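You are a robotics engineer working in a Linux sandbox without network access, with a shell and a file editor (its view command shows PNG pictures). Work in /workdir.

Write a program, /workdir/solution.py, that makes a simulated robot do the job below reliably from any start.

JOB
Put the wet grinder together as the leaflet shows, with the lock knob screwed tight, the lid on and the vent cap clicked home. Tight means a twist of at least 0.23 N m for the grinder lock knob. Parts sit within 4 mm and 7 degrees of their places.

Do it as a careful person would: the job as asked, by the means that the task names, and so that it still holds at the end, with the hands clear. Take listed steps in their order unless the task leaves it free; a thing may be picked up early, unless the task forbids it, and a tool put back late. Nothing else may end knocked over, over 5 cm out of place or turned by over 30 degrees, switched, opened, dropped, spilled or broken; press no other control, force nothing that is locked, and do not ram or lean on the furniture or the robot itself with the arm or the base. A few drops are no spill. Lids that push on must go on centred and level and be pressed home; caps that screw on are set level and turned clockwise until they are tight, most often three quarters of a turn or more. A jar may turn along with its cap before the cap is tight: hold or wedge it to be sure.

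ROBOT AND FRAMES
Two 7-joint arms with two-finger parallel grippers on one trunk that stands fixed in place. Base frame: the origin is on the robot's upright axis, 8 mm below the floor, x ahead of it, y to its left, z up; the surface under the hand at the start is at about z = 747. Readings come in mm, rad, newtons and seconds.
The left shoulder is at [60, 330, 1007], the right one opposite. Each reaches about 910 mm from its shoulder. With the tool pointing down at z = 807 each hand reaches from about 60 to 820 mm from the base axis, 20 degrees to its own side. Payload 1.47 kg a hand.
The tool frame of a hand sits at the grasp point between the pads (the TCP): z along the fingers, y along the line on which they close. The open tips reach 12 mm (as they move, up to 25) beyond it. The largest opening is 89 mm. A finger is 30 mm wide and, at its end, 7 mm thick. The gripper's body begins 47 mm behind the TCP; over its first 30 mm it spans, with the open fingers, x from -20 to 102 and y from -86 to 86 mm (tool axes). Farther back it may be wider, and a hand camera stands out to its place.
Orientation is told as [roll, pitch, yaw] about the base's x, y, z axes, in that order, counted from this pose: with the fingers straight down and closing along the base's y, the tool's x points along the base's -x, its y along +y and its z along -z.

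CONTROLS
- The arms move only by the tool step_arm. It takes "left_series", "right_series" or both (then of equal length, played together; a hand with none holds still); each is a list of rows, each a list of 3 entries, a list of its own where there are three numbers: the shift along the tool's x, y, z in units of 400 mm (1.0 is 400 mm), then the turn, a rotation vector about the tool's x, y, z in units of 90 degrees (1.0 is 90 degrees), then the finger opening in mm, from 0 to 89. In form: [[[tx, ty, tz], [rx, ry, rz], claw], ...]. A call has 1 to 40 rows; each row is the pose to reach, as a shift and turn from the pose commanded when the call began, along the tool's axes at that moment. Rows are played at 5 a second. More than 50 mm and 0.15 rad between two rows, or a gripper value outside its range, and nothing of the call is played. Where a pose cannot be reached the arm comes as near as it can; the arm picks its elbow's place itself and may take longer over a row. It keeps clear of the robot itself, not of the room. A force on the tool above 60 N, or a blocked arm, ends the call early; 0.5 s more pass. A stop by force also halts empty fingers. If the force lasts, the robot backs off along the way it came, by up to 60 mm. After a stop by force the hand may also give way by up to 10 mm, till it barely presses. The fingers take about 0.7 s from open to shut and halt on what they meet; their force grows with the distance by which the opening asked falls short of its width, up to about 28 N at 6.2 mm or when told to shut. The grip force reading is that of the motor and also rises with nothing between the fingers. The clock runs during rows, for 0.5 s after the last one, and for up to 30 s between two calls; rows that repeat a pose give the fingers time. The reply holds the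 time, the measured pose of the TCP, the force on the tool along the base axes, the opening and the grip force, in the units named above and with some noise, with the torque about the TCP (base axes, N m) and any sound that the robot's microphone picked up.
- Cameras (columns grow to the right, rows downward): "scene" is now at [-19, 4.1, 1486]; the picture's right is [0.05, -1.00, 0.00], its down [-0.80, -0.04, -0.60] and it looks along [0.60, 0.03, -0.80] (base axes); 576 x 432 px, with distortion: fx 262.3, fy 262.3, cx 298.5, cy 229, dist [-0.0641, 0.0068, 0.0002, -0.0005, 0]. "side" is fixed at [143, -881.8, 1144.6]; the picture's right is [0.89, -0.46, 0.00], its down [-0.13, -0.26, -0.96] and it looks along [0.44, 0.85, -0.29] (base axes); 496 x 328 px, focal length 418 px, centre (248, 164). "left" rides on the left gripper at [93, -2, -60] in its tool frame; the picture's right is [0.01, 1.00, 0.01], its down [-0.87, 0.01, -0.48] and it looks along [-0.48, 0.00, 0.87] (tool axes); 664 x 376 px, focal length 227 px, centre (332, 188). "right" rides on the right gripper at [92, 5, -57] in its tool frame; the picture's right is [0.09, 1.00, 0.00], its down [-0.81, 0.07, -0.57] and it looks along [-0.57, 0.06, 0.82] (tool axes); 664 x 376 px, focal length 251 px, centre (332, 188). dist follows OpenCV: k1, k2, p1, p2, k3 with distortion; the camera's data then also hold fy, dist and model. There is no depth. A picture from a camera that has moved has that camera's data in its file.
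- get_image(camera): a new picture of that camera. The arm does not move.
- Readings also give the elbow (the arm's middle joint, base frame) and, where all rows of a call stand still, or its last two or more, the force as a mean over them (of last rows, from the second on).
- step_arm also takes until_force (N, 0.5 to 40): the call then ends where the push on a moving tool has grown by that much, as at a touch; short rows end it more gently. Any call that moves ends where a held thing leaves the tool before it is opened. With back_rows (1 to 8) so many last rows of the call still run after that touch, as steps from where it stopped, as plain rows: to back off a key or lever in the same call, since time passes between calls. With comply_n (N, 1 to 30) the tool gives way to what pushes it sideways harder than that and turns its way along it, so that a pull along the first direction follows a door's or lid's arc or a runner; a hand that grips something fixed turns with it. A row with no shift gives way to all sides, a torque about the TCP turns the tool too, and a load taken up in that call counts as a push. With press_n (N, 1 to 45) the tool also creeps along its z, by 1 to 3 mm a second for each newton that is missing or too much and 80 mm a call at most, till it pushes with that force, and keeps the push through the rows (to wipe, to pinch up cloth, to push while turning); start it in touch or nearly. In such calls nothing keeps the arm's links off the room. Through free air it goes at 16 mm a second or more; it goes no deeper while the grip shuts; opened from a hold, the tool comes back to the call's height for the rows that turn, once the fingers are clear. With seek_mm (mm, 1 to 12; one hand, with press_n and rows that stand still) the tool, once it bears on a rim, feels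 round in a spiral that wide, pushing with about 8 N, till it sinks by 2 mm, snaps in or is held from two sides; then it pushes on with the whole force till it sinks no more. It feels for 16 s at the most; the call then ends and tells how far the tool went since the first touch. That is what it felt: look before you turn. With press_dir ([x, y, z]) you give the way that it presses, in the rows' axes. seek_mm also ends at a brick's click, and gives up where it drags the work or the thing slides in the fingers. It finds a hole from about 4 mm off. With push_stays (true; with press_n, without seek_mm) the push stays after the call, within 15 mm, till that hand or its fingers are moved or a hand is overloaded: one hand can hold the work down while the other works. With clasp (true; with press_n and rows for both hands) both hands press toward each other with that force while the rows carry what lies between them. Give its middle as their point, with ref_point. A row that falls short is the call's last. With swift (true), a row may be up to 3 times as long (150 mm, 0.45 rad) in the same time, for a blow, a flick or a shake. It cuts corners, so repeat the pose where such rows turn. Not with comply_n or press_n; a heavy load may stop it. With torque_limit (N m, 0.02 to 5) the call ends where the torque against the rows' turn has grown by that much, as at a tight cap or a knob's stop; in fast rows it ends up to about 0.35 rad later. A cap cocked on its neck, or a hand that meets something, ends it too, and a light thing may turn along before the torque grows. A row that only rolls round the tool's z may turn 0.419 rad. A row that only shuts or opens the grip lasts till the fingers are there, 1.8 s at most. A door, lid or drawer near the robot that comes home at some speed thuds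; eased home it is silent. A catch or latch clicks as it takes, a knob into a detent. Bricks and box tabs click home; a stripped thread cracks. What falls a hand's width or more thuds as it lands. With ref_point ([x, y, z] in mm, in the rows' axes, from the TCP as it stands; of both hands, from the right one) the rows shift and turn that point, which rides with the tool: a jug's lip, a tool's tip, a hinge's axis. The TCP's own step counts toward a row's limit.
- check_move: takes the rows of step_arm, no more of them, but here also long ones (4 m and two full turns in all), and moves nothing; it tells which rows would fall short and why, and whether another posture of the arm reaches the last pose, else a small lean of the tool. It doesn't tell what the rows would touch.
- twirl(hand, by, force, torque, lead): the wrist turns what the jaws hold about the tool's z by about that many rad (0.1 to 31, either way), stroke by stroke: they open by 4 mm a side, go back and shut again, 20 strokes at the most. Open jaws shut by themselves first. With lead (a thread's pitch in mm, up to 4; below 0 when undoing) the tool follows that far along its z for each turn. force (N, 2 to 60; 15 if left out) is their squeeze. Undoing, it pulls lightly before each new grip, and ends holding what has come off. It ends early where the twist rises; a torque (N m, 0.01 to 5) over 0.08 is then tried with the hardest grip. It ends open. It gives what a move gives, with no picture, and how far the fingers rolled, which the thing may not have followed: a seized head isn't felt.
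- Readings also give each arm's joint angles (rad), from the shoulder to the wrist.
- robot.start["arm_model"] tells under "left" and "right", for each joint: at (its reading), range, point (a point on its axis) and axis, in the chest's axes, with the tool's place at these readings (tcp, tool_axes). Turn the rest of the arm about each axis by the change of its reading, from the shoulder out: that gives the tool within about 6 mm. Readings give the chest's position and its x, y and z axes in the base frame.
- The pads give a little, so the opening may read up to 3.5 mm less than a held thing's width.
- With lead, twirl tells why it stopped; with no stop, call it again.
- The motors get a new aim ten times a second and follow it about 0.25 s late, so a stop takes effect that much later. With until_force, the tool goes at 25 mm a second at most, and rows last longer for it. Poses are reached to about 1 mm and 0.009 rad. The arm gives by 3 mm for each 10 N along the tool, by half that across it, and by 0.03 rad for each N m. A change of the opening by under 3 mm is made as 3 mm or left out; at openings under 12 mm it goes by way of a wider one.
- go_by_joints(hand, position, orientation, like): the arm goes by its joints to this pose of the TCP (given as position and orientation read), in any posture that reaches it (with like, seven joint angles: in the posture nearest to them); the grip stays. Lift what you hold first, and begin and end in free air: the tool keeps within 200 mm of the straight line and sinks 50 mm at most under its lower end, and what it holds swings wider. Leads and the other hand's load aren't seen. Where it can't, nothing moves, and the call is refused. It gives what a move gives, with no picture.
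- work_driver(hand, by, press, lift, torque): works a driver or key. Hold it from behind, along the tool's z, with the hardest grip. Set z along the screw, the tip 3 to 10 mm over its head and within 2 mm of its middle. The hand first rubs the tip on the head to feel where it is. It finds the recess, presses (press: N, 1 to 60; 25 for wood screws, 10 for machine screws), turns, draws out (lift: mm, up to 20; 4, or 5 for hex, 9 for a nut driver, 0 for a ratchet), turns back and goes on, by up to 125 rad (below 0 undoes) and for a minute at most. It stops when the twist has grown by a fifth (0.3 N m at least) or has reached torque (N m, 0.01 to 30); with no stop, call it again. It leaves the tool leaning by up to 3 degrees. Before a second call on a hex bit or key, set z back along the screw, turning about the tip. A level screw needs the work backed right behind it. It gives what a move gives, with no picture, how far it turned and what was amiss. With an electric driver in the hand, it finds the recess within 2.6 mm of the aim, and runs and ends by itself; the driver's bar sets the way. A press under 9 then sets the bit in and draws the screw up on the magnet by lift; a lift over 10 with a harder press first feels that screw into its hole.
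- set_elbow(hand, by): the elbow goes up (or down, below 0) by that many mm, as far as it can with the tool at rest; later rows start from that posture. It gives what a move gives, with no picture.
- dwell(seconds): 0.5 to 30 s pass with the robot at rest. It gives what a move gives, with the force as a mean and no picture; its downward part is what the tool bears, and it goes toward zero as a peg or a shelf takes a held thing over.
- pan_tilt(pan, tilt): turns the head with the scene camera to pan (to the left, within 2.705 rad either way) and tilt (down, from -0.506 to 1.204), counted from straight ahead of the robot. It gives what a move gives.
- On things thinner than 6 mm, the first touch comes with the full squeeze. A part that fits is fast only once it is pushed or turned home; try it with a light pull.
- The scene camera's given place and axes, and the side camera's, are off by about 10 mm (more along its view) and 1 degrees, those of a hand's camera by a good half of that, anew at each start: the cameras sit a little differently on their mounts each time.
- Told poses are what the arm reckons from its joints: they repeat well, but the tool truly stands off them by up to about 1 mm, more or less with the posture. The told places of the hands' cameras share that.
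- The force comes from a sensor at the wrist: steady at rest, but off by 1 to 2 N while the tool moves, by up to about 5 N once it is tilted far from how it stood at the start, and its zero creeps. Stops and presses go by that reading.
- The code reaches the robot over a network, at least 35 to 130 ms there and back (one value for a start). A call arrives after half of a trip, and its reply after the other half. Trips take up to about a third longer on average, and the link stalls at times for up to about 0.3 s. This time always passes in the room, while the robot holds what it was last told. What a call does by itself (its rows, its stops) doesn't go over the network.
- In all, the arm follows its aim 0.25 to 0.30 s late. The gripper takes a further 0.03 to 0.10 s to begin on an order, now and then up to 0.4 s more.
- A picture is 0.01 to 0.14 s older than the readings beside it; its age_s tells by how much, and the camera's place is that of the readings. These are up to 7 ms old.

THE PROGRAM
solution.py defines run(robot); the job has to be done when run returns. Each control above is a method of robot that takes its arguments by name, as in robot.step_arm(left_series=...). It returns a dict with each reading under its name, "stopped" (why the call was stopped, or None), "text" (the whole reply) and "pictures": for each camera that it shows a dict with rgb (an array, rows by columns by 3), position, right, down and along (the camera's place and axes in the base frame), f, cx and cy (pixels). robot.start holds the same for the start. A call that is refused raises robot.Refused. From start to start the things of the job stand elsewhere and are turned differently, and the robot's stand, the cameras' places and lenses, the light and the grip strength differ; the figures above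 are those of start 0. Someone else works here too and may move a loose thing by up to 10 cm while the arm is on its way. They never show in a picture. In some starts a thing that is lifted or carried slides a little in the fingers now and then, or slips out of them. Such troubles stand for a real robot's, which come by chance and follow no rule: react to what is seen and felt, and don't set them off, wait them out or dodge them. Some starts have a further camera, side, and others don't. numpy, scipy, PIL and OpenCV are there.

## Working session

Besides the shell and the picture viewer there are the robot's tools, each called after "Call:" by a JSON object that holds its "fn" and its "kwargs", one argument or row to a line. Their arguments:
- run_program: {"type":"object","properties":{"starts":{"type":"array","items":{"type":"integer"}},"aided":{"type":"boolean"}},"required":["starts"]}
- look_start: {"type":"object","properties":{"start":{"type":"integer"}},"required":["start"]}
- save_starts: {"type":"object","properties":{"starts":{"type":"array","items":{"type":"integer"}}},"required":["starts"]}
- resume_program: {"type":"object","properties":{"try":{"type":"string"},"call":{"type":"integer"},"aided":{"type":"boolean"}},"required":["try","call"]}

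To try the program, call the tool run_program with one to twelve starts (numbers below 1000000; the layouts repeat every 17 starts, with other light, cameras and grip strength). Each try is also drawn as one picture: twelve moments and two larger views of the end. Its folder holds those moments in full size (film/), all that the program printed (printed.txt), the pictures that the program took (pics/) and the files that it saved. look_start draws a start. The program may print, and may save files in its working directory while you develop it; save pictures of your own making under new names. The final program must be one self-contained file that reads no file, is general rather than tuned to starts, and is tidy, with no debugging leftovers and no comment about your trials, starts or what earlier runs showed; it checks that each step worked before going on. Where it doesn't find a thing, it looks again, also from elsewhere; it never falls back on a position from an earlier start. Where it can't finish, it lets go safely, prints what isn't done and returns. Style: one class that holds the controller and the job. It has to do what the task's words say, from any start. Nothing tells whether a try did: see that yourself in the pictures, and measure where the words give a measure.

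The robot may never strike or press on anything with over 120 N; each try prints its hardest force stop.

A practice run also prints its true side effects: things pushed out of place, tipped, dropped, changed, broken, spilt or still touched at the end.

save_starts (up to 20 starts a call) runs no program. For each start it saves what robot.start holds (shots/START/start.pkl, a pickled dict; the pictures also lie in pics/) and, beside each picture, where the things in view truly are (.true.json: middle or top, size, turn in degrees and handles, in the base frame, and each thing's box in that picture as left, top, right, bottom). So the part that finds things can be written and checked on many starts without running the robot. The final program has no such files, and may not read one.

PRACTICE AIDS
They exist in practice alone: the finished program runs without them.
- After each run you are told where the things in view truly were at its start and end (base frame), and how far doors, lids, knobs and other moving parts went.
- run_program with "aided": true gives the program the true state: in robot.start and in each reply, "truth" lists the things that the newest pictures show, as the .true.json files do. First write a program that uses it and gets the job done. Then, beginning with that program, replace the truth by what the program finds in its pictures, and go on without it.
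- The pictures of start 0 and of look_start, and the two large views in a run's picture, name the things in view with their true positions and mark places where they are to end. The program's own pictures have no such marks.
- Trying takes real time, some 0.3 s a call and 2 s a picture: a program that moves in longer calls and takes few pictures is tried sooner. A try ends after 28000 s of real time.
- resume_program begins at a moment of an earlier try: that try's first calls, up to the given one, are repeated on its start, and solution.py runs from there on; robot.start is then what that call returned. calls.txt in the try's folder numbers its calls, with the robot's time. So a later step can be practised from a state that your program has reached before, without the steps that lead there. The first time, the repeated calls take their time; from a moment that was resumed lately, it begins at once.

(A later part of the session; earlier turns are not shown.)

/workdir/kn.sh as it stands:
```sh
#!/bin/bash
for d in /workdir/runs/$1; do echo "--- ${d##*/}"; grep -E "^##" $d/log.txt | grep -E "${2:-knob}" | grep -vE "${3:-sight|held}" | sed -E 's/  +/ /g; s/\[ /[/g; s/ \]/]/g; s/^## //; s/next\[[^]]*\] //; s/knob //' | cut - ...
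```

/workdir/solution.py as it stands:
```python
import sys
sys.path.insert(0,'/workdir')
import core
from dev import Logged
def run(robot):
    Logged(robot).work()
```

Call:
{"fn": "run_program", "kwargs": {
  "starts": [117,119,114,506,52,533,543,507,503,521,544,557],
  "aided": true
}}

```text
start 117: the program ran to its end; ended at 1279 s after 740 calls; force stops 0; side effects: none; picture: runs/048_start117/film.png
truly, at the start (base frame, mm): blue shaft seal middle [521.0, 341.0, 750.0], turned 158.0 degrees; black drive coupling middle [511.0, 200.0, 752.0], turned 130.0 degrees; steel grinder drum middle [772.0, 288.0, 790.0], turned 80.0 degrees; red thrust bush middle [453.0, 145.0, 750.0], turned -162.0 degrees; white stone holder middle [447.0, 62.0, 771.0], turned 152.0 degrees; roller stone middle [561.0, 112.0, 775.0], turned -7.0 degrees; blue batter wiper middle [539.0, -83.0, 776.0], turned 180.0 degrees; roller stone middle [549.0, 22.0, 775.0], turned 173.0 degrees; blue batter wiper middle [538.0, -143.0, 776.0], turned 159.0 degrees; yellow keeper disc middle [409.0, -323.0, 749.0], turned -6.0 degrees; pressure spring middle [686.0, -248.0, 754.0], turned 11.0 degrees; brass spring collar middle [639.0, -221.0, 749.0], turned 89.0 degrees; clear grinder lid middle [653.0, -410.0, 766.0], turned -108.0 degrees; grinder lock knob middle [491.0, -287.0, 756.0], turned -162.0 degrees; white vent cap middle [486.0, -195.0, 751.0], turned -79.0 degrees; wet grinder base middle [702.0, -52.0, 854.0], turned -97.0 degrees
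truly, at the end (base frame, mm): blue shaft seal middle [708.0, -5.0, 802.0], turned -66.0 degrees; black drive coupling middle [708.0, -5.0, 816.0], turned -53.0 degrees; steel grinder drum middle [708.0, -5.0, 871.0], turned 172.0 degrees; red thrust bush middle [708.0, -5.0, 849.0], turned -51.0 degrees; white stone holder middle [709.0, -5.0, 882.0], turned 82.0 degrees; roller stone middle [701.0, -51.0, 874.0], turned -7.0 degrees; blue batter wiper middle [660.0, 2.0, 878.0], turned 172.0 degrees; roller stone middle [716.0, 41.0, 875.0], turned 172.0 degrees; blue batter wiper middle [757.0, -12.0, 878.0], turned -8.0 degrees; yellow keeper disc middle [708.0, -5.0, 914.0], turned 92.0 degrees; pressure spring middle [708.0, -5.0, 930.0], turned -58.0 degrees; brass spring collar middle [708.0, -5.0, 946.0], turned 6.0 degrees; clear grinder lid middle [708.0, -5.0, 931.0], turned -32.0 degrees; grinder lock knob middle [708.0, -5.0, 963.0], turned -115.0 degrees; white vent cap middle [690.0, -151.0, 883.0], turned -41.0 degrees
The grinder is put together.

start 119: the program ran to its end; ended at 1198 s after 679 calls; force stops 0; side effects: none; picture: runs/048_start119/film.png
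truly, at the start (base frame, mm): blue shaft seal middle [533.0, 343.0, 764.0], turned 130.0 degrees; black drive coupling middle [377.0, 147.0, 764.0], turned -71.0 degrees; steel grinder drum middle [698.0, 341.0, 805.0], turned 119.0 degrees; red thrust bush middle [440.0, 281.0, 764.0], turned 101.0 degrees; white stone holder middle [529.0, 211.0, 786.0], turned 165.0 degrees; roller stone middle [503.0, 106.0, 790.0], turned -1.0 degrees; blue batter wiper middle [508.0, -55.0, 790.0], turned -178.0 degrees; roller stone middle [501.0, 16.0, 790.0], turned 179.0 degrees; blue batter wiper middle [505.0, -122.0, 791.0], turned 179.0 degrees; yellow keeper disc middle [422.0, -343.0, 764.0], turned -62.0 degrees; pressure spring middle [470.0, -336.0, 769.0], turned -67.0 degrees; brass spring collar middle [535.0, -434.0, 753.0], turned -107.0 degrees; clear grinder lid middle [663.0, -310.0, 780.0], turned 108.0 degrees; grinder lock knob middle [358.0, -165.0, 763.0], turned -27.0 degrees; white vent cap middle [437.0, -273.0, 766.0], turned 66.0 degrees; green work board middle [579.0, -30.0, 760.0], turned -91.0 degrees
truly, at the end (base frame, mm): blue shaft seal middle [660.0, 7.0, 816.0], turned 134.0 degrees; black drive coupling middle [660.0, 6.0, 830.0], turned 19.0 degrees; steel grinder drum middle [660.0, 7.0, 884.0], turned 149.0 degrees; red thrust bush middle [660.0, 6.0, 863.0], turned 146.0 degrees; white stone holder middle [660.0, 6.0, 895.0], turned -91.0 degrees; roller stone middle [661.0, -40.0, 888.0], turned 0.0 degrees; blue batter wiper middle [612.0, 6.0, 891.0], turned 179.0 degrees; roller stone middle [661.0, 52.0, 888.0], turned 179.0 degrees; blue batter wiper middle [709.0, 6.0, 891.0], turned -1.0 degrees; yellow keeper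 disc middle [661.0, 7.0, 928.0], turned 87.0 degrees; pressure spring middle [661.0, 7.0, 943.0], turned 49.0 degrees; brass spring collar middle [660.0, 7.0, 959.0], turned -1.0 degrees; clear grinder lid middle [660.0, 7.0, 944.0], turned 178.0 degrees; grinder lock knob middle [660.0, 6.0, 976.0], turned -103.0 degrees; white vent cap middle [658.0, -139.0, 896.0], turned 111.0 degrees
Trying again: the wiper slipped out of the fingers.
The grinder is put together.

start 114: the program ran to its end; ended at 1259 s after 731 calls; force stops 0; side effects: none; picture: runs/048_start114/film.png
truly, at the start (base frame, mm): blue shaft seal middle [443.0, 231.0, 748.0], turned -118.0 degrees; black drive coupling middle [298.0, 352.0, 751.0], turned -101.0 degrees; steel grinder drum middle [593.0, 277.0, 790.0], turned 21.0 degrees; red thrust bush middle [416.0, 438.0, 736.0], turned -11.0 degrees; white stone holder middle [299.0, 53.0, 770.0], turned -4.0 degrees; roller stone middle [407.0, 145.0, 774.0], turned 6.0 degrees; blue batter wiper middle [433.0, -40.0, 775.0], turned -174.0 degrees; roller stone middle [417.0, 53.0, 774.0], turned -174.0 degrees; blue batter wiper middle [438.0, -88.0, 775.0], turned -174.0 degrees; yellow keeper disc middle [374.0, -170.0, 748.0], turned -95.0 degrees; pressure spring middle [346.0, -255.0, 753.0], turned 135.0 degrees; brass spring collar middle [369.0, -326.0, 748.0], turned 11.0 degrees; clear grinder lid middle [630.0, -351.0, 765.0], turned -123.0 degrees; grinder lock knob middle [445.0, -401.0, 743.0], turned 163.0 degrees; white vent cap middle [472.0, -260.0, 750.0], turned -101.0 degrees; wet grinder base middle [586.0, 15.0, 855.0], turned -84.0 degrees
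truly, at the end (base frame, mm): black drive coupling middle [581.0, 63.0, 816.0], turned -132.0 degrees; steel grinder drum middle [582.0, 63.0, 872.0], turned 20.0 degrees; red thrust bush middle [583.0, 64.0, 849.0], turned 95.0 degrees; white stone holder middle [582.0, 62.0, 883.0], turned -85.0 degrees; roller stone middle [588.0, 15.0, 875.0], turned 9.0 degrees; blue batter wiper middle [632.0, 66.0, 879.0], turned 5.0 degrees; roller stone middle [578.0, 110.0, 876.0], turned -175.0 degrees; blue batter wiper middle [532.0, 58.0, 879.0], turned -175.0 degrees; yellow keeper disc middle [582.0, 63.0, 917.0], turned 136.0 degrees; pressure spring middle [583.0, 63.0, 933.0], turned 38.0 degrees; brass spring collar middle [582.0, 62.0, 948.0], turned -62.0 degrees; clear grinder lid middle [583.0, 63.0, 934.0], turned -42.0 degrees; grinder lock knob middle [582.0, 63.0, 966.0], turned -24.0 degrees; white vent cap middle [597.0, -87.0, 884.0], turned -48.0 degrees
Trying again: the wiper sits askew in the fingers.
Trying again: the wiper sits askew in the fingers.
The grinder is put together.

start 506: the program ran to its end; ended at 1383 s after 859 calls; force stops 0; side effects: none; picture: runs/048_start506/film.png
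truly, at the start (base frame, mm): blue shaft seal middle [380.0, 314.0, 762.0], turned 87.0 degrees; black drive coupling middle [466.0, 263.0, 765.0], turned 68.0 degrees; steel grinder drum middle [611.0, 318.0, 802.0], turned -26.0 degrees; red thrust bush middle [360.0, 95.0, 751.0], turned 55.0 degrees; white stone holder middle [429.0, 414.0, 772.0], turned 178.0 degrees; roller stone middle [495.0, 128.0, 787.0], turned 3.0 degrees; blue batter wiper middle [533.0, -55.0, 787.0], turned -164.0 degrees; roller stone middle [507.0, 57.0, 787.0], turned -171.0 degrees; blue batter wiper middle [538.0, -87.0, 787.0], turned -172.0 degrees; yellow keeper disc middle [545.0, -142.0, 762.0], turned -88.0 degrees; pressure spring middle [443.0, -108.0, 767.0], turned -17.0 degrees; brass spring collar middle [444.0, -316.0, 758.0], turned 10.0 degrees; clear grinder lid middle [728.0, -236.0, 778.0], turned 173.0 degrees; grinder lock knob middle [605.0, -246.0, 768.0], turned -104.0 degrees; white vent cap middle [511.0, -395.0, 753.0], turned -175.0 degrees; wet grinder base middle [670.0, 31.0, 864.0], turned -81.0 degrees
truly, at the end (base frame, mm): blue shaft seal middle [662.0, 76.0, 813.0], turned -138.0 degrees; black drive coupling middle [662.0, 77.0, 826.0], turned -114.0 degrees; steel grinder drum middle [662.0, 76.0, 880.0], turned 84.0 degrees; red thrust bush middle [662.0, 76.0, 859.0], turned 139.0 degrees; white stone holder middle [662.0, 76.0, 891.0], turned -80.0 degrees; roller stone middle [671.0, 33.0, 884.0], turned 10.0 degrees; blue batter wiper middle [709.0, 85.0, 887.0], turned 10.0 degrees; roller stone middle [654.0, 121.0, 884.0], turned -169.0 degrees; blue batter wiper middle [615.0, 68.0, 887.0], turned -170.0 degrees; yellow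 keeper disc middle [662.0, 77.0, 923.0], turned 179.0 degrees; pressure spring middle [662.0, 76.0, 938.0], turned -98.0 degrees; brass spring collar middle [662.0, 77.0, 953.0], turned -120.0 degrees; clear grinder lid middle [663.0, 77.0, 939.0], turned 174.0 degrees; grinder lock knob middle [662.0, 76.0, 970.0], turned -21.0 degrees; white vent cap middle [685.0, -65.0, 891.0], turned -104.0 degrees
The grinder is put together.

start 52: the program ran to its end; ended at 1752 s after 1106 calls; force stops 0; side effects: none; picture: runs/048_start52/film.png
truly, at the start (base frame, mm): blue shaft seal middle [458.0, 40.0, 754.0], turned 105.0 degrees; black drive coupling middle [633.0, 196.0, 760.0], turned 118.0 degrees; steel grinder drum middle [807.0, 283.0, 799.0], turned 121.0 degrees; red thrust bush middle [542.0, 338.0, 757.0], turned 169.0 degrees; white stone holder middle [513.0, 245.0, 779.0], turned -131.0 degrees; roller stone middle [592.0, 102.0, 783.0], turned -4.0 degrees; blue batter wiper middle [592.0, -118.0, 784.0], turned 165.0 degrees; roller stone middle [586.0, -3.0, 783.0], turned 177.0 degrees; blue batter wiper middle [582.0, -159.0, 784.0], turned 176.0 degrees; yellow keeper disc middle [600.0, -222.0, 756.0], turned -156.0 degrees; pressure spring middle [582.0, -434.0, 762.0], turned -139.0 degrees; brass spring collar middle [476.0, -337.0, 756.0], turned 133.0 degrees; clear grinder lid middle [733.0, -356.0, 774.0], turned -99.0 degrees; grinder lock knob middle [521.0, -457.0, 756.0], turned -2.0 degrees; white vent cap middle [574.0, -320.0, 759.0], turned -143.0 degrees; green work board middle [666.0, -54.0, 752.0], turned -93.0 degrees
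truly, at the end (base frame, mm): blue shaft seal middle [752.0, -19.0, 811.0], turned -120.0 degrees; black drive coupling middle [752.0, -18.0, 825.0], turned 143.0 degrees; steel grinder drum middle [751.0, -18.0, 882.0], turned 56.0 degrees; red thrust bush middle [752.0, -19.0, 860.0], turned -147.0 degrees; white stone holder middle [752.0, -19.0, 894.0], turned 87.0 degrees; roller stone middle [751.0, -67.0, 886.0], turned 1.0 degrees; blue batter wiper middle [802.0, -22.0, 890.0], turned -3.0 degrees; roller stone middle [755.0, 28.0, 886.0], turned 174.0 degrees; blue batter wiper middle [701.0, -16.0, 890.0], turned 177.0 degrees; yellow keeper disc middle [752.0, -18.0, 928.0], turned 128.0 degrees; pressure spring middle [752.0, -18.0, 944.0], turned -141.0 degrees; brass spring collar middle [751.0, -18.0, 960.0], turned -125.0 degrees; clear grinder lid middle [752.0, -18.0, 945.0], turned -24.0 degrees; grinder lock knob middle [752.0, -19.0, 978.0], turned -98.0 degrees; white vent cap middle [743.0, -171.0, 894.0], turned -103.0 degrees
Trying again: the knob sticks above its place.
Trying again: the knob sticks above its place.
Trying again: the knob slipped out of the fingers.
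The grinder is put together.

start 533: the program ran to its end; ended at 1183 s after 677 calls; force stops 0; side effects: none; picture: runs/048_start533/film.png
truly, at the start (base frame, mm): blue shaft seal middle [360.0, 137.0, 751.0], turned 170.0 degrees; black drive coupling middle [419.0, 357.0, 753.0], turned -43.0 degrees; steel grinder drum middle [584.0, 317.0, 791.0], turned -107.0 degrees; red thrust bush middle [327.0, -83.0, 745.0], turned -170.0 degrees; white stone holder middle [444.0, 188.0, 772.0], turned 106.0 degrees; roller stone middle [438.0, 108.0, 776.0], turned 5.0 degrees; blue batter wiper middle [466.0, -34.0, 776.0], turned -175.0 degrees; roller stone middle [449.0, 35.0, 776.0], turned -172.0 degrees; blue batter wiper middle [475.0, -83.0, 776.0], turned -171.0 degrees; yellow keeper disc middle [529.0, -408.0, 739.0], turned 173.0 degrees; pressure spring middle [550.0, -224.0, 755.0], turned 101.0 degrees; brass spring collar middle [558.0, -307.0, 750.0], turned -65.0 degrees; clear grinder lid middle [672.0, -263.0, 767.0], turned -176.0 degrees; grinder lock knob middle [512.0, -297.0, 757.0], turned 104.0 degrees; white vent cap middle [407.0, -325.0, 752.0], turned 144.0 degrees; green work board middle [534.0, 3.0, 746.0], turned -82.0 degrees
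truly, at the end (base frame, mm): blue shaft seal middle [608.0, 52.0, 802.0], turned 9.0 degrees; black drive coupling middle [608.0, 51.0, 816.0], turned -67.0 degrees; steel grinder drum middle [608.0, 52.0, 871.0], turned 49.0 degrees; red thrust bush middle [608.0, 52.0, 849.0], turned 41.0 degrees; white stone holder middle [607.0, 52.0, 882.0], turned 97.0 degrees; roller stone middle [612.0, 6.0, 874.0], turned 5.0 degrees; blue batter wiper middle [655.0, 57.0, 878.0], turned 7.0 degrees; roller stone middle [601.0, 97.0, 874.0], turned -173.0 degrees; blue batter wiper middle [559.0, 46.0, 878.0], turned -173.0 degrees; yellow keeper disc middle [608.0, 52.0, 914.0], turned -73.0 degrees; pressure spring middle [608.0, 53.0, 929.0], turned 81.0 degrees; brass spring collar middle [608.0, 52.0, 945.0], turned -44.0 degrees; clear grinder lid middle [608.0, 52.0, 931.0], turned 175.0 degrees; grinder lock knob middle [608.0, 52.0, 962.0], turned 121.0 degrees; white vent cap middle [629.0, -92.0, 882.0], turned -100.0 degrees
The grinder is put together.

start 543: the program ran to its end; ended at 1254 s after 750 calls; force stops 0; side effects: none; picture: runs/048_start543/film.png
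truly, at the start (base frame, mm): blue shaft seal middle [549.0, 237.0, 758.0], turned -29.0 degrees; black drive coupling middle [385.0, 394.0, 757.0], turned 163.0 degrees; steel grinder drum middle [669.0, 294.0, 799.0], turned 45.0 degrees; red thrust bush middle [406.0, 279.0, 758.0], turned -42.0 degrees; white stone holder middle [576.0, 475.0, 768.0], turned 90.0 degrees; roller stone middle [498.0, 189.0, 784.0], turned -3.0 degrees; blue batter wiper middle [484.0, -4.0, 784.0], turned 179.0 degrees; roller stone middle [490.0, 105.0, 784.0], turned 175.0 degrees; blue batter wiper middle [484.0, -36.0, 785.0], turned 175.0 degrees; yellow keeper disc middle [492.0, -112.0, 757.0], turned -155.0 degrees; pressure spring middle [609.0, -145.0, 763.0], turned -102.0 degrees; brass spring collar middle [373.0, -186.0, 757.0], turned -26.0 degrees; clear grinder lid middle [608.0, -316.0, 774.0], turned -38.0 degrees; grinder lock knob middle [451.0, -188.0, 764.0], turned 83.0 degrees; white vent cap middle [410.0, -282.0, 760.0], turned 154.0 degrees; green work board middle [567.0, 53.0, 753.0], turned -95.0 degrees
truly, at the end (base frame, mm): black drive coupling middle [652.0, 85.0, 825.0], turned 9.0 degrees; steel grinder drum middle [653.0, 85.0, 881.0], turned 49.0 degrees; red thrust bush middle [653.0, 85.0, 858.0], turned -21.0 degrees; white stone holder middle [652.0, 84.0, 892.0], turned 84.0 degrees; roller stone middle [656.0, 131.0, 884.0], turned 178.0 degrees; blue batter wiper middle [603.0, 90.0, 888.0], turned 174.0 degrees; roller stone middle [646.0, 38.0, 884.0], turned -8.0 degrees; blue batter wiper middle [701.0, 79.0, 888.0], turned -7.0 degrees; yellow keeper disc middle [652.0, 85.0, 925.0], turned -119.0 degrees; pressure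 spring middle [652.0, 85.0, 941.0], turned -156.0 degrees; brass spring collar middle [652.0, 85.0, 957.0], turned -109.0 degrees; clear grinder lid middle [651.0, 85.0, 942.0], turned 73.0 degrees; grinder lock knob middle [652.0, 84.0, 974.0], turned 142.0 degrees; white vent cap middle [639.0, -64.0, 892.0], turned -107.0 degrees; green checked napkin middle [573.0, -554.0, 759.0], its own corners [[680.0, -589.0, 741.0], [669.0, -488.0, 741.0], [484.0, -537.0, 741.0], [580.0, -671.0, 744.0]], 29% lying open
Trying again: the seal is not where it was.
The grinder is put together.

start 507: the program ran to its end; ended at 1328 s after 732 calls; force stops 0; side effects: none; picture: runs/048_start507/film.png
truly, at the start (base frame, mm): blue shaft seal middle [294.0, 254.0, 766.0], turned 0.0 degrees; black drive coupling middle [396.0, 449.0, 764.0], turned -27.0 degrees; steel grinder drum middle [571.0, 365.0, 809.0], turned -147.0 degrees; red thrust bush middle [406.0, 370.0, 766.0], turned -6.0 degrees; white stone holder middle [315.0, 141.0, 789.0], turned 63.0 degrees; roller stone middle [415.0, 187.0, 793.0], turned 8.0 degrees; blue batter wiper middle [426.0, 16.0, 793.0], turned -164.0 degrees; roller stone middle [425.0, 87.0, 793.0], turned -175.0 degrees; blue batter wiper middle [425.0, -73.0, 793.0], turned -175.0 degrees; yellow keeper disc middle [456.0, -207.0, 766.0], turned 157.0 degrees; pressure spring middle [474.0, -308.0, 771.0], turned -59.0 degrees; brass spring collar middle [437.0, -390.0, 754.0], turned 150.0 degrees; clear grinder lid middle [625.0, -246.0, 783.0], turned -60.0 degrees; grinder lock knob middle [357.0, -278.0, 773.0], turned 104.0 degrees; white vent cap middle [382.0, -190.0, 768.0], turned 131.0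 degrees; wet grinder base middle [595.0, 46.0, 875.0], turned -85.0 degrees
truly, at the end (base frame, mm): blue shaft seal middle [591.0, 96.0, 820.0], turned -174.0 degrees; black drive coupling middle [591.0, 95.0, 835.0], turned 110.0 degrees; steel grinder drum middle [592.0, 95.0, 892.0], turned 6.0 degrees; red thrust bush middle [591.0, 95.0, 869.0], turned 116.0 degrees; white stone holder middle [592.0, 95.0, 903.0], turned -85.0 degrees; roller stone middle [597.0, 47.0, 896.0], turned -173.0 degrees; blue batter wiper middle [642.0, 99.0, 899.0], turned 5.0 degrees; roller stone middle [588.0, 142.0, 896.0], turned -175.0 degrees; blue batter wiper middle [541.0, 91.0, 899.0], turned -175.0 degrees; yellow keeper disc middle [591.0, 95.0, 937.0], turned 71.0 degrees; pressure spring middle [592.0, 96.0, 953.0], turned -115.0 degrees; brass spring collar middle [592.0, 95.0, 969.0], turned 108.0 degrees; clear grinder lid middle [592.0, 96.0, 954.0], turned -69.0 degrees; grinder lock knob middle [591.0, 95.0, 987.0], turned -79.0 degrees; white vent cap middle [605.0, -56.0, 904.0], turned 35.0 degrees; green checked napkin middle [628.0, -547.0, 767.0], its own corners [[739.0, -562.0, 749.0], [710.0, -465.0, 749.0], [537.0, -547.0, 749.0], [656.0, -661.0, 752.0]], 29% lying open
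The grinder is put together.

start 503: the program ran to its end; ended at 1137 s after 681 calls; force stops 0; side effects: none; picture: runs/048_start503/film.png
truly, at the start (base frame, mm): blue shaft seal middle [302.0, 205.0, 762.0], turned -155.0 degrees; black drive coupling middle [368.0, -168.0, 765.0], turned -25.0 degrees; steel grinder drum middle [571.0, 429.0, 804.0], turned 91.0 degrees; red thrust bush middle [320.0, 284.0, 762.0], turned -28.0 degrees; white stone holder middle [427.0, 360.0, 785.0], turned -83.0 degrees; roller stone middle [415.0, 229.0, 788.0], turned 3.0 degrees; blue batter wiper middle [431.0, 39.0, 790.0], turned -177.0 degrees; roller stone middle [418.0, 134.0, 789.0], turned 7.0 degrees; blue batter wiper middle [436.0, 2.0, 789.0], turned -178.0 degrees; yellow keeper disc middle [463.0, -108.0, 761.0], turned -167.0 degrees; pressure spring middle [435.0, -258.0, 767.0], turned 164.0 degrees; brass spring collar middle [376.0, -88.0, 761.0], turned -15.0 degrees; clear grinder lid middle [625.0, -256.0, 779.0], turned -149.0 degrees; grinder lock knob middle [553.0, -131.0, 769.0], turned 133.0 degrees; white vent cap middle [375.0, 449.0, 764.0], turned 54.0 degrees; wet grinder base middle [589.0, 87.0, 871.0], turned -87.0 degrees
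truly, at the end (base frame, mm): blue shaft seal middle [587.0, 137.0, 816.0], turned 2.0 degrees; black drive coupling middle [587.0, 136.0, 831.0], turned -71.0 degrees; steel grinder drum middle [588.0, 137.0, 888.0], turned -116.0 degrees; red thrust bush middle [587.0, 137.0, 865.0], turned -29.0 degrees; white stone holder middle [587.0, 136.0, 900.0], turned 92.0 degrees; roller stone middle [586.0, 185.0, 892.0], turned 2.0 degrees; blue batter wiper middle [638.0, 138.0, 895.0], turned 2.0 degrees; roller stone middle [588.0, 88.0, 892.0], turned -177.0 degrees; blue batter wiper middle [536.0, 135.0, 895.0], turned -178.0 degrees; yellow keeper disc middle [587.0, 136.0, 934.0], turned -164.0 degrees; pressure spring middle [588.0, 137.0, 950.0], turned 108.0 degrees; brass spring collar middle [587.0, 137.0, 966.0], turned 59.0 degrees; clear grinder lid middle [588.0, 135.0, 951.0], turned -70.0 degrees; grinder lock knob middle [587.0, 136.0, 984.0], turned -6.0 degrees; white vent cap middle [595.0, -16.0, 900.0], turned -93.0 degrees; green checked napkin middle [598.0, -508.0, 762.0], its own corners [[708.0, -527.0, 745.0], [683.0, -428.0, 745.0], [507.0, -503.0, 745.0], [621.0, -622.0, 747.0]], 29% lying open
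The grinder is put together.

start 521: the program ran to its end; ended at 1162 s after 695 calls; force stops 0; side effects: none; picture: runs/048_start521/film.png
truly, at the start (base frame, mm): blue shaft seal middle [395.0, 284.0, 752.0], turned 13.0 degrees; black drive coupling middle [384.0, 158.0, 755.0], turned 57.0 degrees; steel grinder drum middle [631.0, 385.0, 793.0], turned 174.0 degrees; red thrust bush middle [353.0, 75.0, 752.0], turned -115.0 degrees; white stone holder middle [474.0, 289.0, 774.0], turned -128.0 degrees; roller stone middle [462.0, 161.0, 777.0], turned 2.0 degrees; blue batter wiper middle [471.0, -2.0, 778.0], turned 179.0 degrees; roller stone middle [466.0, 60.0, 778.0], turned -173.0 degrees; blue batter wiper middle [477.0, -69.0, 779.0], turned -178.0 degrees; yellow keeper disc middle [352.0, -278.0, 749.0], turned 21.0 degrees; pressure spring middle [469.0, -153.0, 757.0], turned -87.0 degrees; brass spring collar middle [415.0, -155.0, 752.0], turned -109.0 degrees; clear grinder lid middle [670.0, -310.0, 768.0], turned -43.0 degrees; grinder lock knob middle [493.0, -185.0, 759.0], turned 103.0 degrees; white vent cap middle [433.0, -345.0, 754.0], turned -3.0 degrees; green work board middle [547.0, 28.0, 747.0], turned -88.0 degrees
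truly, at the end (base frame, mm): blue shaft seal middle [627.0, 69.0, 804.0], turned -18.0 degrees; black drive coupling middle [628.0, 70.0, 818.0], turned -118.0 degrees; steel grinder drum middle [627.0, 70.0, 873.0], turned -28.0 degrees; red thrust bush middle [626.0, 69.0, 851.0], turned 6.0 degrees; white stone holder middle [627.0, 69.0, 884.0], turned -89.0 degrees; roller stone middle [628.0, 23.0, 877.0], turned 4.0 degrees; blue batter wiper middle [676.0, 70.0, 880.0], turned 1.0 degrees; roller stone middle [626.0, 116.0, 877.0], turned -178.0 degrees; blue batter wiper middle [578.0, 69.0, 880.0], turned -179.0 degrees; yellow keeper disc middle [628.0, 69.0, 917.0], turned 141.0 degrees; pressure spring middle [626.0, 70.0, 933.0], turned 175.0 degrees; brass spring collar middle [627.0, 69.0, 948.0], turned 164.0 degrees; clear grinder lid middle [626.0, 71.0, 934.0], turned 27.0 degrees; grinder lock knob middle [627.0, 69.0, 966.0], turned -137.0 degrees; white vent cap middle [632.0, -78.0, 885.0], turned 71.0 degrees
The grinder is put together.

start 544: the program ran to its end; ended at 1109 s after 674 calls; force stops 0; side effects: none; picture: runs/048_start544/film.png
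truly, at the start (base frame, mm): blue shaft seal middle [533.0, 343.0, 764.0], turned 130.0 degrees; black drive coupling middle [377.0, 147.0, 764.0], turned -71.0 degrees; steel grinder drum middle [698.0, 341.0, 805.0], turned 119.0 degrees; red thrust bush middle [440.0, 281.0, 764.0], turned 101.0 degrees; white stone holder middle [529.0, 211.0, 786.0], turned 165.0 degrees; roller stone middle [503.0, 106.0, 790.0], turned -1.0 degrees; blue batter wiper middle [508.0, -55.0, 790.0], turned -178.0 degrees; roller stone middle [501.0, 16.0, 790.0], turned 179.0 degrees; blue batter wiper middle [505.0, -122.0, 791.0], turned 179.0 degrees; yellow keeper disc middle [422.0, -343.0, 764.0], turned -62.0 degrees; pressure spring middle [470.0, -336.0, 769.0], turned -67.0 degrees; brass spring collar middle [535.0, -434.0, 753.0], turned -107.0 degrees; clear grinder lid middle [663.0, -310.0, 780.0], turned 108.0 degrees; grinder lock knob middle [368.0, -166.0, 761.0], turned -20.0 degrees; white vent cap middle [437.0, -273.0, 766.0], turned 66.0 degrees; green work board middle [579.0, -30.0, 760.0], turned -91.0 degrees
truly, at the end (base frame, mm): blue shaft seal middle [661.0, 7.0, 816.0], turned 133.0 degrees; black drive coupling middle [661.0, 7.0, 830.0], turned 18.0 degrees; steel grinder drum middle [662.0, 7.0, 884.0], turned -38.0 degrees; red thrust bush middle [661.0, 6.0, 863.0], turned 149.0 degrees; white stone holder middle [661.0, 7.0, 895.0], turned -91.0 degrees; roller stone middle [661.0, -40.0, 888.0], turned 0.0 degrees; blue batter wiper middle [612.0, 7.0, 891.0], turned 179.0 degrees; roller stone middle [663.0, 53.0, 888.0], turned 178.0 degrees; blue batter wiper middle [709.0, 6.0, 891.0], turned -1.0 degrees; yellow keeper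 disc middle [662.0, 6.0, 928.0], turned 72.0 degrees; pressure spring middle [662.0, 7.0, 943.0], turned 52.0 degrees; brass spring collar middle [662.0, 7.0, 959.0], turned -2.0 degrees; clear grinder lid middle [661.0, 6.0, 944.0], turned 178.0 degrees; grinder lock knob middle [661.0, 7.0, 976.0], turned 146.0 degrees; white vent cap middle [658.0, -139.0, 896.0], turned 113.0 degrees
The grinder is put together.

start 557: the program ran to its end; ended at 1373 s after 890 calls; force stops 0; side effects: none; picture: runs/048_start557/film.png
truly, at the start (base frame, mm): blue shaft seal middle [380.0, 314.0, 762.0], turned 87.0 degrees; black drive coupling middle [466.0, 263.0, 765.0], turned 68.0 degrees; steel grinder drum middle [611.0, 318.0, 802.0], turned -26.0 degrees; red thrust bush middle [360.0, 95.0, 751.0], turned 55.0 degrees; white stone holder middle [429.0, 414.0, 772.0], turned 178.0 degrees; roller stone middle [495.0, 128.0, 787.0], turned 3.0 degrees; blue batter wiper middle [533.0, -55.0, 787.0], turned -164.0 degrees; roller stone middle [507.0, 57.0, 787.0], turned -171.0 degrees; blue batter wiper middle [538.0, -87.0, 787.0], turned -172.0 degrees; yellow keeper disc middle [545.0, -142.0, 762.0], turned -88.0 degrees; pressure spring middle [443.0, -108.0, 767.0], turned -17.0 degrees; brass spring collar middle [444.0, -316.0, 758.0], turned 10.0 degrees; clear grinder lid middle [728.0, -236.0, 778.0], turned 173.0 degrees; grinder lock knob middle [605.0, -246.0, 768.0], turned -104.0 degrees; white vent cap middle [511.0, -395.0, 753.0], turned -175.0 degrees; green work board middle [591.0, 27.0, 757.0], turned -81.0 degrees
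truly, at the end (base frame, mm): blue shaft seal middle [663.0, 76.0, 813.0], turned -135.0 degrees; black drive coupling middle [663.0, 76.0, 826.0], turned -113.0 degrees; steel grinder drum middle [663.0, 76.0, 880.0], turned 83.0 degrees; red thrust bush middle [663.0, 76.0, 859.0], turned 136.0 degrees; white stone holder middle [663.0, 76.0, 891.0], turned -83.0 degrees; roller stone middle [669.0, 32.0, 884.0], turned 9.0 degrees; blue batter wiper middle [710.0, 82.0, 887.0], turned 6.0 degrees; roller stone middle [656.0, 121.0, 884.0], turned -172.0 degrees; blue batter wiper middle [616.0, 70.0, 887.0], turned -173.0 degrees; yellow keeper disc middle [663.0, 76.0, 923.0], turned 172.0 degrees; pressure spring middle [663.0, 76.0, 938.0], turned -99.0 degrees; brass spring collar middle [662.0, 76.0, 953.0], turned 145.0 degrees; clear grinder lid middle [662.0, 75.0, 939.0], turned -177.0 degrees; grinder lock knob middle [663.0, 76.0, 970.0], turned -90.0 degrees; white vent cap middle [686.0, -65.0, 891.0], turned -94.0 degrees
Trying again: the collar is not where it was.
The grinder is put together.
```

```bash
cd /workdir; cat sm.sh; ./kn.sh '048_start52' 'knob|SETBACK' 'XXX' | head -70
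```

```text
#!/bin/bash
# summary of a run (exact dir or prefix with *)
for d in /workdir/runs/$1; do echo "--- $d"; grep -E "^(##|==|REFUSED)" $d/log.txt | sed -n "/${2:-^==}/,\$p" | grep -vE "${3:-lifted}" | sed -E 's/  +/ /g; s/\[ /[/g; s/ \]/]/g; s/^## //' | cut -c1-150; done
--- 048_start52
42 p11 find w0.67 0.36 [-194.8 -432.6 3.2] t 48.1 err [0.2 -1.8 -1.3] tilt 47
550 p65 find w0.47 0.16 [-185.6 -457.8 0.9] t 0.0 err [0.8 -0.1 -3.7] tilt 49
555 p66 sight 0.2 [-186.2 -459.5 0.9] t 0.0 err [0.1 -1.8 -3.7] tilt 49
558 p67 sight 0.15 [-186. -459.6 0.9] t 0.0 err [0.3 -1.9 -3.7] tilt 49
563 lifted [-186.4 -460. 53.1] err [1.9 -2.2 -3.2] tilt 49 yaw 57.0
566 p68 held 0.18 [-28.4 -16.7 276.4] t 0.2 moved [0.5 0.3 0.1] err [1.6 3.2 -2.2] tilt 49
568 hover [0.4 -0.1 247.1] err [1.9 3. -2.8] tilt 49 yaw -171.0
609 lowered False 13.5/0 r az 27 lean 28 roll -0 [-0. -1.5 230.] err [1.4 3.6 -2.6] tilt 49 yaw -171.0
613 p69 held 0.18 [-29.2 -16.9 275.6] t 0.3 moved [-0. -0. -0.] err [1.1 3.2 -3.1] tilt 49
615 hover [0. -0.5 246.9] err [1.7 3.7 -3.] tilt 49 yaw -171.0
656 lowered False 13.3/0 r az 27 lean 28 roll 0 [-0.2 -2.1 230.8] err [1.4 3.1 -2.8] tilt 49 yaw -171.0
657 SETBACK the sticks above its place
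674 p72 find w0.49 0.28 [-192.5 -466.2 0.9] t 0.0 err [1.3 -2. -3.7] tilt 49
683 p75 find w0.52 0.19 [-192.7 -466. 0.9] t 0.0 err [1.1 -1.8 -3.7] tilt 49
687 p76 sight 0.17 [-193.4 -464.7 0.9] t 0.0 err [0.5 -0.4 -3.7] tilt 49
690 p77 sight 0.13 [-194.4 -464.8 0.9] t 0.0 err [-0.5 -0.4 -3.7] tilt 49
695 lifted [-194.5 -464.8 52.] err [2.4 -0.4 -3.4] tilt 50 yaw 65.0
698 p78 held 0.14 [-33. 0. 274.8] t 0.2 moved [0.6 -0. -0.6] err [1.3 -1.8 -3.8] tilt 50
700 hover [0.2 -0.2 247.1] err [2.2 -2.6 -3.7] tilt 50 yaw 2.0
741 lowered False 12.6/0 r az -3 lean 28 roll 0 [0.5 -0.6 229.4] err [1.4 -2. -3.2] tilt 50 yaw 2.0
745 p79 held 0.14 [-35.4 -0.6 275.6] t 0.5 moved [-2.4 0.1 0.9] err [-0.9 -1.8 -3.] tilt 50
747 hover [0.5 -1.2 247.2] err [-0.6 -1.8 -2.7] tilt 50 yaw 2.0
787 lowered False 13.6/0 r az -3 lean 28 roll -0 [0.3 -1.1 229.8] err [-0.7 -1.6 -2.8] tilt 49 yaw 2.0
788 SETBACK the sticks above its place
805 p82 find w0.50 0.28 [-194.9 -464.2 0.9] t 0.0 err [0.8 -1.3 -2.7] tilt 50
814 p85 find w0.50 0.18 [-195.2 -463.7 0.9] t 0.0 err [0.5 -0.7 -2.7] tilt 50
819 p86 sight 0.22 [-196.1 -464.6 0.9] t 0.0 err [-0.4 -1.6 -2.7] tilt 50
822 p87 sight 0.18 [-195.8 -465. 0.9] t 0.0 err [-0.1 -2. -2.7] tilt 50
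826 SETBACK the slipped out of the fingers
839 p90 find w0.48 0.24 [-190.5 -467.5 0.9] t 0.0 err [2.3 -2.9 -3.7] tilt 90
848 p93 find w0.52 0.26 [-193.4 -466.7 5.4] t 90.0 err [-0.8 -2. 1.] tilt 90
848 STOPOVER 35 [535.4 -506.4 769.7] az -46 lean -40 roll -0 onward False
853 p94 sight 0.13 [-190.3 -472. 5.4] t 90.0 err [2.2 -7.6 1.] tilt 90
856 p95 sight 0.09 [-189.7 -466.2 5.3] t 90.4 err [3.1 -1.6 0.9] tilt 90
861 lifted [-194.1 -466.7 57.] err [0.6 -0.9 0.9] tilt 90 yaw 44.0
878 p98 find w0.74 0.39 [-245.3 -359.6 12.2] t 0.0 err [-0.3 -0.3 0.1] tilt 0
882 p99 sight 0.34 [-246.3 -359.1 12.2] t 0.0 err [-1.3 0.4 0.1] tilt 0
885 p100 sight 0.37 [-245.7 -358.6 12.2] t 0.0 err [-0.7 0.8 0.1] tilt 0
890 lifted [-245.8 -358.1 63.8] err [0.3 1.3 -0.] tilt 0 yaw -108.0
895 p101 held 0.36 [-24.2 -23.7 276.4] t 0.1 moved [-0.3 -0.3 0.2] err [0.4 0.3 0.8] tilt 0
897 hover [-0.1 -0.5 247.4] err [0.3 0.4 0.6] tilt 0 yaw -176.0
900 lowered True 6.9/0 r az 42 lean 40 roll -0 [0.4 -0.6 223.9] err [0.8 0.2 -0.] tilt 0 yaw -178.0
900 range -55 40 stroke 90 [0.4 -0.6 223.9] err [0.8 0.2 -0.] tilt 0 yaw -178.0
1021 twists [0. -0.28 0.48 0.57] [0.4 -0.6 223.9] err [-0.2 0.2 7.] tilt 0 yaw -98.0
1024 lag [0.4 -0.6 223.9] err [-0.2 0.2 7.] tilt 0 yaw -98.0
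1033 p103 seated 0.26 [0.1 -0.1 218.6] t 0.0 moved [0.1 -0.1 1.4] err [-0.6 0.5 1.5] tilt 0
```

```bash
cd /workdir && sed -n 316,535p src/e_job.py
```

```text
    def come_over(self, part, seat, holds, spare, shorts=(0,)):
        """Brings the hand that suits best over a seat. Gives the arm, the hold and its pose at the seat."""
        spec = KINDS[part.kind]
        rise = (spec.hover - spec.seat) * self.scale
        best, bound = None, np.inf
        for arm in self.arms.values():
            for hold, gives in zip(holds, self.options(arm, part, seat, holds, rise, spec.sway)):
                extra = hold.cost + distance(arm.aim, seat) / 500
                give = self.cheapest(gives, spare, shorts, bound - extra)
                if give.cost + extra < bound:
                    best, bound = (arm, hold, give), give.cost + extra
        if not best:
            self.margin = GRAZING
            raise Setback(f"no hand gets at the {part.kind}")
        arm, hold, give = best
        self.travel(arm, shift(z=rise) @ give.tool)
        self.grip(arm, hold.width + spare)
        arm.bias = self.reading(arm, "ft_force")
        return arm, hold, give

    def work_down(self, part, seat):
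        """Takes a new hold of a part that is on its way to its seat and lowers it. Gives the arm."""
        height = part.pose[2, 3] - seat[2, 3]
        shorts = [short for short in KINDS[part.kind].shorts if short <= height - 8] or [0]
        arm, hold, give = self.come_over(part, seat, grasps(part.kind, self.scale), 8, shorts)
        self.glide(arm, shift(z=min(height + 25, arm.aim[2, 3] - give.tool[2, 3])) @ give.tool, speed=70)
        self.reach_down(arm, part, shift(z=height + 1) @ give.tool)
        self.seize(arm, part, hold)
        self.lower(arm, give.tool, give.short)
        return arm

    def touch(self, part, frame, spots):
        """Sets the shut fingers on a spot of a part. Gives the arm, and the tool's pose with the part at a frame."""
        tip = shift(15, 0, -tip_reach(0))
        holds = [Record(tool=spot @ attitude(0, lean) @ tip, width=0, cost=((lean - 20) / 15) ** 2)
                 for lean in range(5, 50, 5) for spot in spots]
        arm, _, give = self.come_over(part, frame, holds, 0)
        if self.glide(arm, shift(z=12) @ give.tool, speed=25, until_force=3):
            self.glide(arm, shift(z=-14) @ give.tool, speed=8, until_force=2.5)
        return arm, give.tool

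    def drag(self, part):
        """Draws a part that is hemmed in toward open space, each time another way, with the fingertips on its top."""
        skin, things = apply(part.pose, self.skin(part.kind)), self.solids(without=part)[THINGS]
        ways = circle(40, 0, 18)
        room = gaps(skin + np.linspace(ways / 3, ways, 3)[:, :, None], things)
        merit = gaps(part.pose[:3, 3] + ways + 60 * UP, things, 120.0) + 5 * room.min(2).clip(max=3).mean(0)
        way = ways[np.argmax(merit - sum(30 * (unit(ways) @ unit(pull) > 0.6) for pull in part.pulls))]
        part.pulls.append(way)
        top = inverse(part.pose) @ shift(*part.pose[:2, 3], skin[:, 2].max())
        arm, _ = self.touch(part, part.pose, [top @ turn("z", side) for side in range(-90, 91, 45)])
        self.nudge(arm, -1.5 * UP)
        self.nudge(arm, way - UP, speed=15, until_force=GENTLE)
        self.note(arm, part, f"dragged {way.round()}")
        self.nudge(arm, 30 * UP, speed=60)

    def click(self, arm):
        """Pushes down until something has snapped in, aiming toward the shoulder because the arm gives outward."""
        way = unit(0.22 * unit((arm.points[0] - arm.aim[:3, 3]) * (1, 1, 0)) - UP)
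        for force in (0.6 * FIRM, FIRM):
            if not self.snapped:
                self.glide(arm, arm.aim, wait=11, press_n=force, press_dir=(way @ arm.aim[:3, :3]).tolist())

    def push_home(self, part):
        """Presses a part onto its seat with the fingertips, firmly if it is to click, and notes how high it stands."""
        top, seat = KINDS[part.kind].half[2] * self.scale, self.seat(part)
        arm, home = self.touch(part, seat, [shift(z=top) @ turn("z", side) for side in (0, 180)])
        if arm.aim[2, 3] > home[2, 3] + 2.5:
            self.press(arm, shift(z=-8) @ home, GENTLE, seat[:3, 3], 0)
        if part.fastenings:
            self.click(arm)
            part.fastenings = 0 if self.snapped else part.fastenings - 1
        part.pose = shift(z=self.tool(arm.name)[2, 3] - home[2, 3]) @ seat
        self.note(arm, part, f"pushed {(part.pose - seat)[2, 3]:.1f} {part.fastenings}")
        self.nudge(arm, (15 + 45 * (part.kind == "vent")) * UP, speed=60, wait=1)
        arm.aim = self.tool(arm.name)
        self.rise(arm)

    def twist(self, arm, axis):
        """The torque on the tool about an upright axis, in N m."""
        lever = (self.tool(arm.name)[:3, 3] - axis) / 1000
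        return self.reading(arm, "torque")[2] + np.cross(lever, self.reading(arm, "ft_force") - arm.bias)[2]

    def strokes(self, arm, knob, axis):
        """The pose from which the hand best turns the knob, and the angle of a stroke: whole lobes of it."""
        angles = np.arange(-150, 151, 10)
        tools = np.array([about(axis, angle) @ shift(z=-6) @ arm.aim for angle in angles])
        solids = self.solids(without=knob)
        room = self.clearance(tools, arm.width + 9, solids[LEAFLET])
        bad = ~np.isfinite(self.strain(arm, tools, solids)) | (room < 12)
        low = max([-160, *angles[bad & (angles < 0)]]) + 35
        high = min([160, *angles[bad & (angles > 0)]]) - 10
        stroke = np.clip(45 * ((high - low) // 45), 45, 135)
        self.note(arm, knob, f"range {low} {high} stroke {stroke}")
        return about(axis, np.clip(stroke / 2, low + stroke, high)) @ arm.aim, stroke

    def square_up(self, arm, axis):
        """Centres the holder, which tightening drags through its play on the shaft: it follows a slow knob back."""
        self.orbit(arm, axis, 2)
        for _ in range(4):
            lag = self.sight_lag(self.picture(arm))
            self.note(arm, self.part("holder"), f"lag {lag} nominal {heading(self.base) + 90:.1f}")
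            self.note(arm, self.part("knob"), "lag")
            if lag < 2.5:
                break
            self.orbit(arm, axis, min(lag, 3), pace=0.08)

    def screw(self, arm):
        """Turns the knob, which stands on the thread, clockwise stroke by stroke until it is tight."""
        knob, axis, entry, hard = arm.held, self.base[:3, 3], arm.aim, 0
        knob.pose, arm.held = self.tool(arm.name) @ arm.hold, None
        start, stroke = self.strokes(arm, knob, axis)
        self.nudge(arm, -2.5 * UP)
        self.orbit(arm, axis, heading(start @ inverse(arm.aim)))
        self.orbit(arm, axis, -stroke, torque_limit=TIGHT)
        self.nudge(arm, 2 * UP)
        for _ in range(int(9 * 360 / stroke)):
            self.glide(arm, arm.aim, claw=arm.width + 9)
            self.orbit(arm, axis, heading(start @ inverse(arm.aim)))
            arm.aim, start = self.tool(arm.name), shift(z=-stroke / 360) @ start
            self.glide(arm, start, wait=1)
            zero = self.twist(arm, axis)
            if abs(self.grip(arm, 0) - arm.width) > 4:
                raise Setback("the knob came off the thread")
            stopped = not self.orbit(arm, axis, -stroke, stroke / 360, torque_limit=TIGHT)
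            twists = [0, self.twist(arm, axis) - zero]
            while stopped and len(twists) < 8 and min(twists[-2:]) < TIGHT:
                self.orbit(arm, axis, -4, wait=2)
                twists.append(self.twist(arm, axis) - zero)
            hard += max(twists) > 0.75 * TIGHT
            if max(twists) > 0.2: self.note(arm, knob, f"twists {np.round(twists, 2)}")
            if min(twists[-2:]) > TIGHT or hard == 3:
                self.square_up(arm, axis)
                self.grip(arm, arm.width + 9)
                self.orbit(arm, axis, heading(entry @ inverse(arm.aim)))
                return
        raise Setback("the knob does not get tight")

    # The job

    def back_off(self):
        """Puts back what a hand holds and draws the hands into free air."""
        for arm in self.arms.values():
            if arm.held:
                self.rise(arm)
                self.set_down(arm, arm.source)
            if self.reading(arm, "opening") > arm.claw + 2:
                self.release(arm)
            self.rise(arm)

    def withdraw(self):
        """Takes the empty hands to their rests."""
        try:
            self.back_off()
            for arm in self.arms.values():
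                self.travel(arm, arm.rest)
        except Setback as setback:
            print(f"The hands stay where they are: {setback}.")

    def advance(self, part):
        """Does the next thing that a part needs. Tells whether it is known to be in place.

        A stone hardly shows against the drum's floor, so for it the height that the hand feels counts.
        """
        if self.seated(part) and not part.fastenings:
            return True
        if not (part.kind == "vent" and self.seated(part)):
            threaded = aside(part.pose, self.seat(part)) < 4 and part.kind not in ("vent", "lid")
            arm = self.work_down(part, self.seat(part)) if threaded else self.put_on(part)
            if part.kind == "knob":
                self.screw(arm)
                part.fastenings = 0
            self.release(arm)
        if part.kind == "vent" or (part.kind == "stone" and not self.seated(part)):
            self.push_home(part)
        return part.kind == "stone" and -6 < (part.pose - self.seat(part))[2, 3] < 3.5

    def mount(self, kind):
        """Works on one step of the leaflet until a look shows that it is done."""
        self.margin, hemmed = ROOMY, 0
        part = self.choose(kind)
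        for attempt in range(14):
            try:
                if attempt or part.pose is None:
                    self.back_off()
                    self.locate(part)
                    part = self.choose(kind)
                if hemmed == 3:
                    hemmed = 1
                    self.drag(part)
                elif self.advance(part):
                    part.pose, part.done = self.seat(part), True
                    return
            except Setback as setback:
                if "dev drop" in str(setback): self.trace("SETBACK", str(setback)); continue
                print(f"Trying again: {setback}.")
                part.misses, part.tried, part.setbacks = part.misses + part.tried, [], part.setbacks + 1
                hemmed += isinstance(setback, Hemmed) and part.pose[2, 3] < self.level(DECK)
                self.trace("SETBACK", str(setback))
        raise Setback(f"the {kind} could not be put on")

    def work(self):
        """Does the whole job, and leaves the hands empty and clear whatever comes of it."""
        steps = list(STEPS)
        try:
            self.survey()
            while steps:
                self.mount(steps[0])
                steps.pop(0)
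            print("The grinder is put together.")
        except Exception as trouble:
            if not isinstance(trouble, Setback): DEBUG.append(print(__import__("traceback").format_exc()))
            print(f"Stopped: {trouble}. Not done: {', '.join(steps)}.")
        if self.base is not None:
            self.withdraw()


def run(robot):
    Assembler(robot).work()
```

```bash
cd /workdir && cp final_v3.py solution.py; ls -l --time-style=full-iso runs/048_start52 runs/048_start557 | cut -c30-; ls -l --time-style=full-iso runs/048_start52/pics | sed -n '2,3p;$p' | cut -c30-; ls -ld --time-style=full-iso runs/039_start112/* | cut -c30-
```

```text
3952 1970-01-01 00:00:00.000000000 +0000 calls.txt
4096 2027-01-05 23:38:11.879472461 +0000 film
3267 1970-01-01 00:00:00.000000000 +0000 film.png
6083 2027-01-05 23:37:37.543471206 +0000 log.txt
2288 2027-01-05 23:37:34.479036993 +0000 pics
 174 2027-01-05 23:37:35.047471115 +0000 printed.txt
3235 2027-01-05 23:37:34.491471094 +0000 shots.pkl
 117 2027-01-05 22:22:02.981490751 +0000 solution.py
2863 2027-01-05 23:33:29.443835058 +0000 state1033.pkl
3193 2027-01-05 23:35:00.691028069 +0000 state1068.pkl
7566 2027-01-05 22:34:44.021003220 +0000 state150.pkl
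8244 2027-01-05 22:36:31.700728211 +0000 state192.pkl
8574 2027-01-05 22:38:21.775448770 +0000 state231.pkl
8904 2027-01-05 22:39:19.941532383 +0000 state261.pkl
9234 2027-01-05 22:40:52.100333440 +0000 state302.pkl
9567 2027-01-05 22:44:00.675092720 +0000 state337.pkl
9897 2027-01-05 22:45:58.052033364 +0000 state374.pkl
0227 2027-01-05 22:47:01.315043293 +0000 state405.pkl
6810 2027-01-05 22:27:41.314989635 +0000 state42.pkl
0557 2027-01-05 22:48:36.134728852 +0000 state449.pkl
0887 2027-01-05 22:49:43.828532377 +0000 state482.pkl
1217 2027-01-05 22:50:40.473350861 +0000 state511.pkl
1547 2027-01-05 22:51:36.784305094 +0000 state540.pkl
1881 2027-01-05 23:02:40.167394548 +0000 state657.pkl
2209 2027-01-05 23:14:05.112111288 +0000 state788.pkl
2533 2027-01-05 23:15:01.200390154 +0000 state826.pkl



8934 1970-01-01 00:00:00.000000000 +0000 calls.txt
4096 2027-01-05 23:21:12.583435206 +0000 film
7406 1970-01-01 00:00:00.000000000 +0000 film.png
4634 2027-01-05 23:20:43.887434158 +0000 log.txt
4096 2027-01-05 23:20:40.452579413 +0000 pics
  75 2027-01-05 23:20:41.007434052 +0000 printed.txt
7373 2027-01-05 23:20:40.471434033 +0000 shots.pkl
 117 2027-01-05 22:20:35.187285094 +0000 solution.py
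7846 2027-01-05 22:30:39.849640573 +0000 state122.pkl
8176 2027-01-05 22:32:21.137323586 +0000 state161.pkl
8851 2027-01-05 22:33:20.775023311 +0000 state194.pkl
9181 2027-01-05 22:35:03.368645466 +0000 state232.pkl
9514 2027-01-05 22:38:21.211341225 +0000 state269.pkl
9844 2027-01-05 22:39:51.275293516 +0000 state295.pkl
0174 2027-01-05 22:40:59.127346997 +0000 state329.pkl
0504 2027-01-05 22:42:01.242690139 +0000 state360.pkl
0834 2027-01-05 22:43:12.965581634 +0000 state391.pkl
6810 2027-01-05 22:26:43.949780914 +0000 state42.pkl
1164 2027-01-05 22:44:16.953676880 +0000 state421.pkl
1500 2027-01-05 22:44:26.545566128 +0000 state425.pkl
1824 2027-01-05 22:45:34.727357069 +0000 state463.pkl
2154 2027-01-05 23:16:16.288847019 +0000 state817.pkl
2484 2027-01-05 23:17:37.202922796 +0000 state850.pkl
7501 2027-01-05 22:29:34.210553136 +0000 state86.pkl
98 1970-01-01 00:00:00.000000000 +0000 000_left.json
89 1970-01-01 00:00:00.000000000 +0000 000_left.png
24 1970-01-01 00:00:00.000000000 +0000 953_right.png
320 1970-01-01 00:00:00.000000000 +0000 runs/039_start112/calls.txt
096 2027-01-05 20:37:18.459075777 +0000 runs/039_start112/film
031 1970-01-01 00:00:00.000000000 +0000 runs/039_start112/film.png
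096 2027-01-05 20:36:48.937064808 +0000 runs/039_start112/pics
 29 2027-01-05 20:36:49.363074714 +0000 runs/039_start112/printed.txt
192 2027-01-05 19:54:40.250986141 +0000 runs/039_start112/solution.py
```

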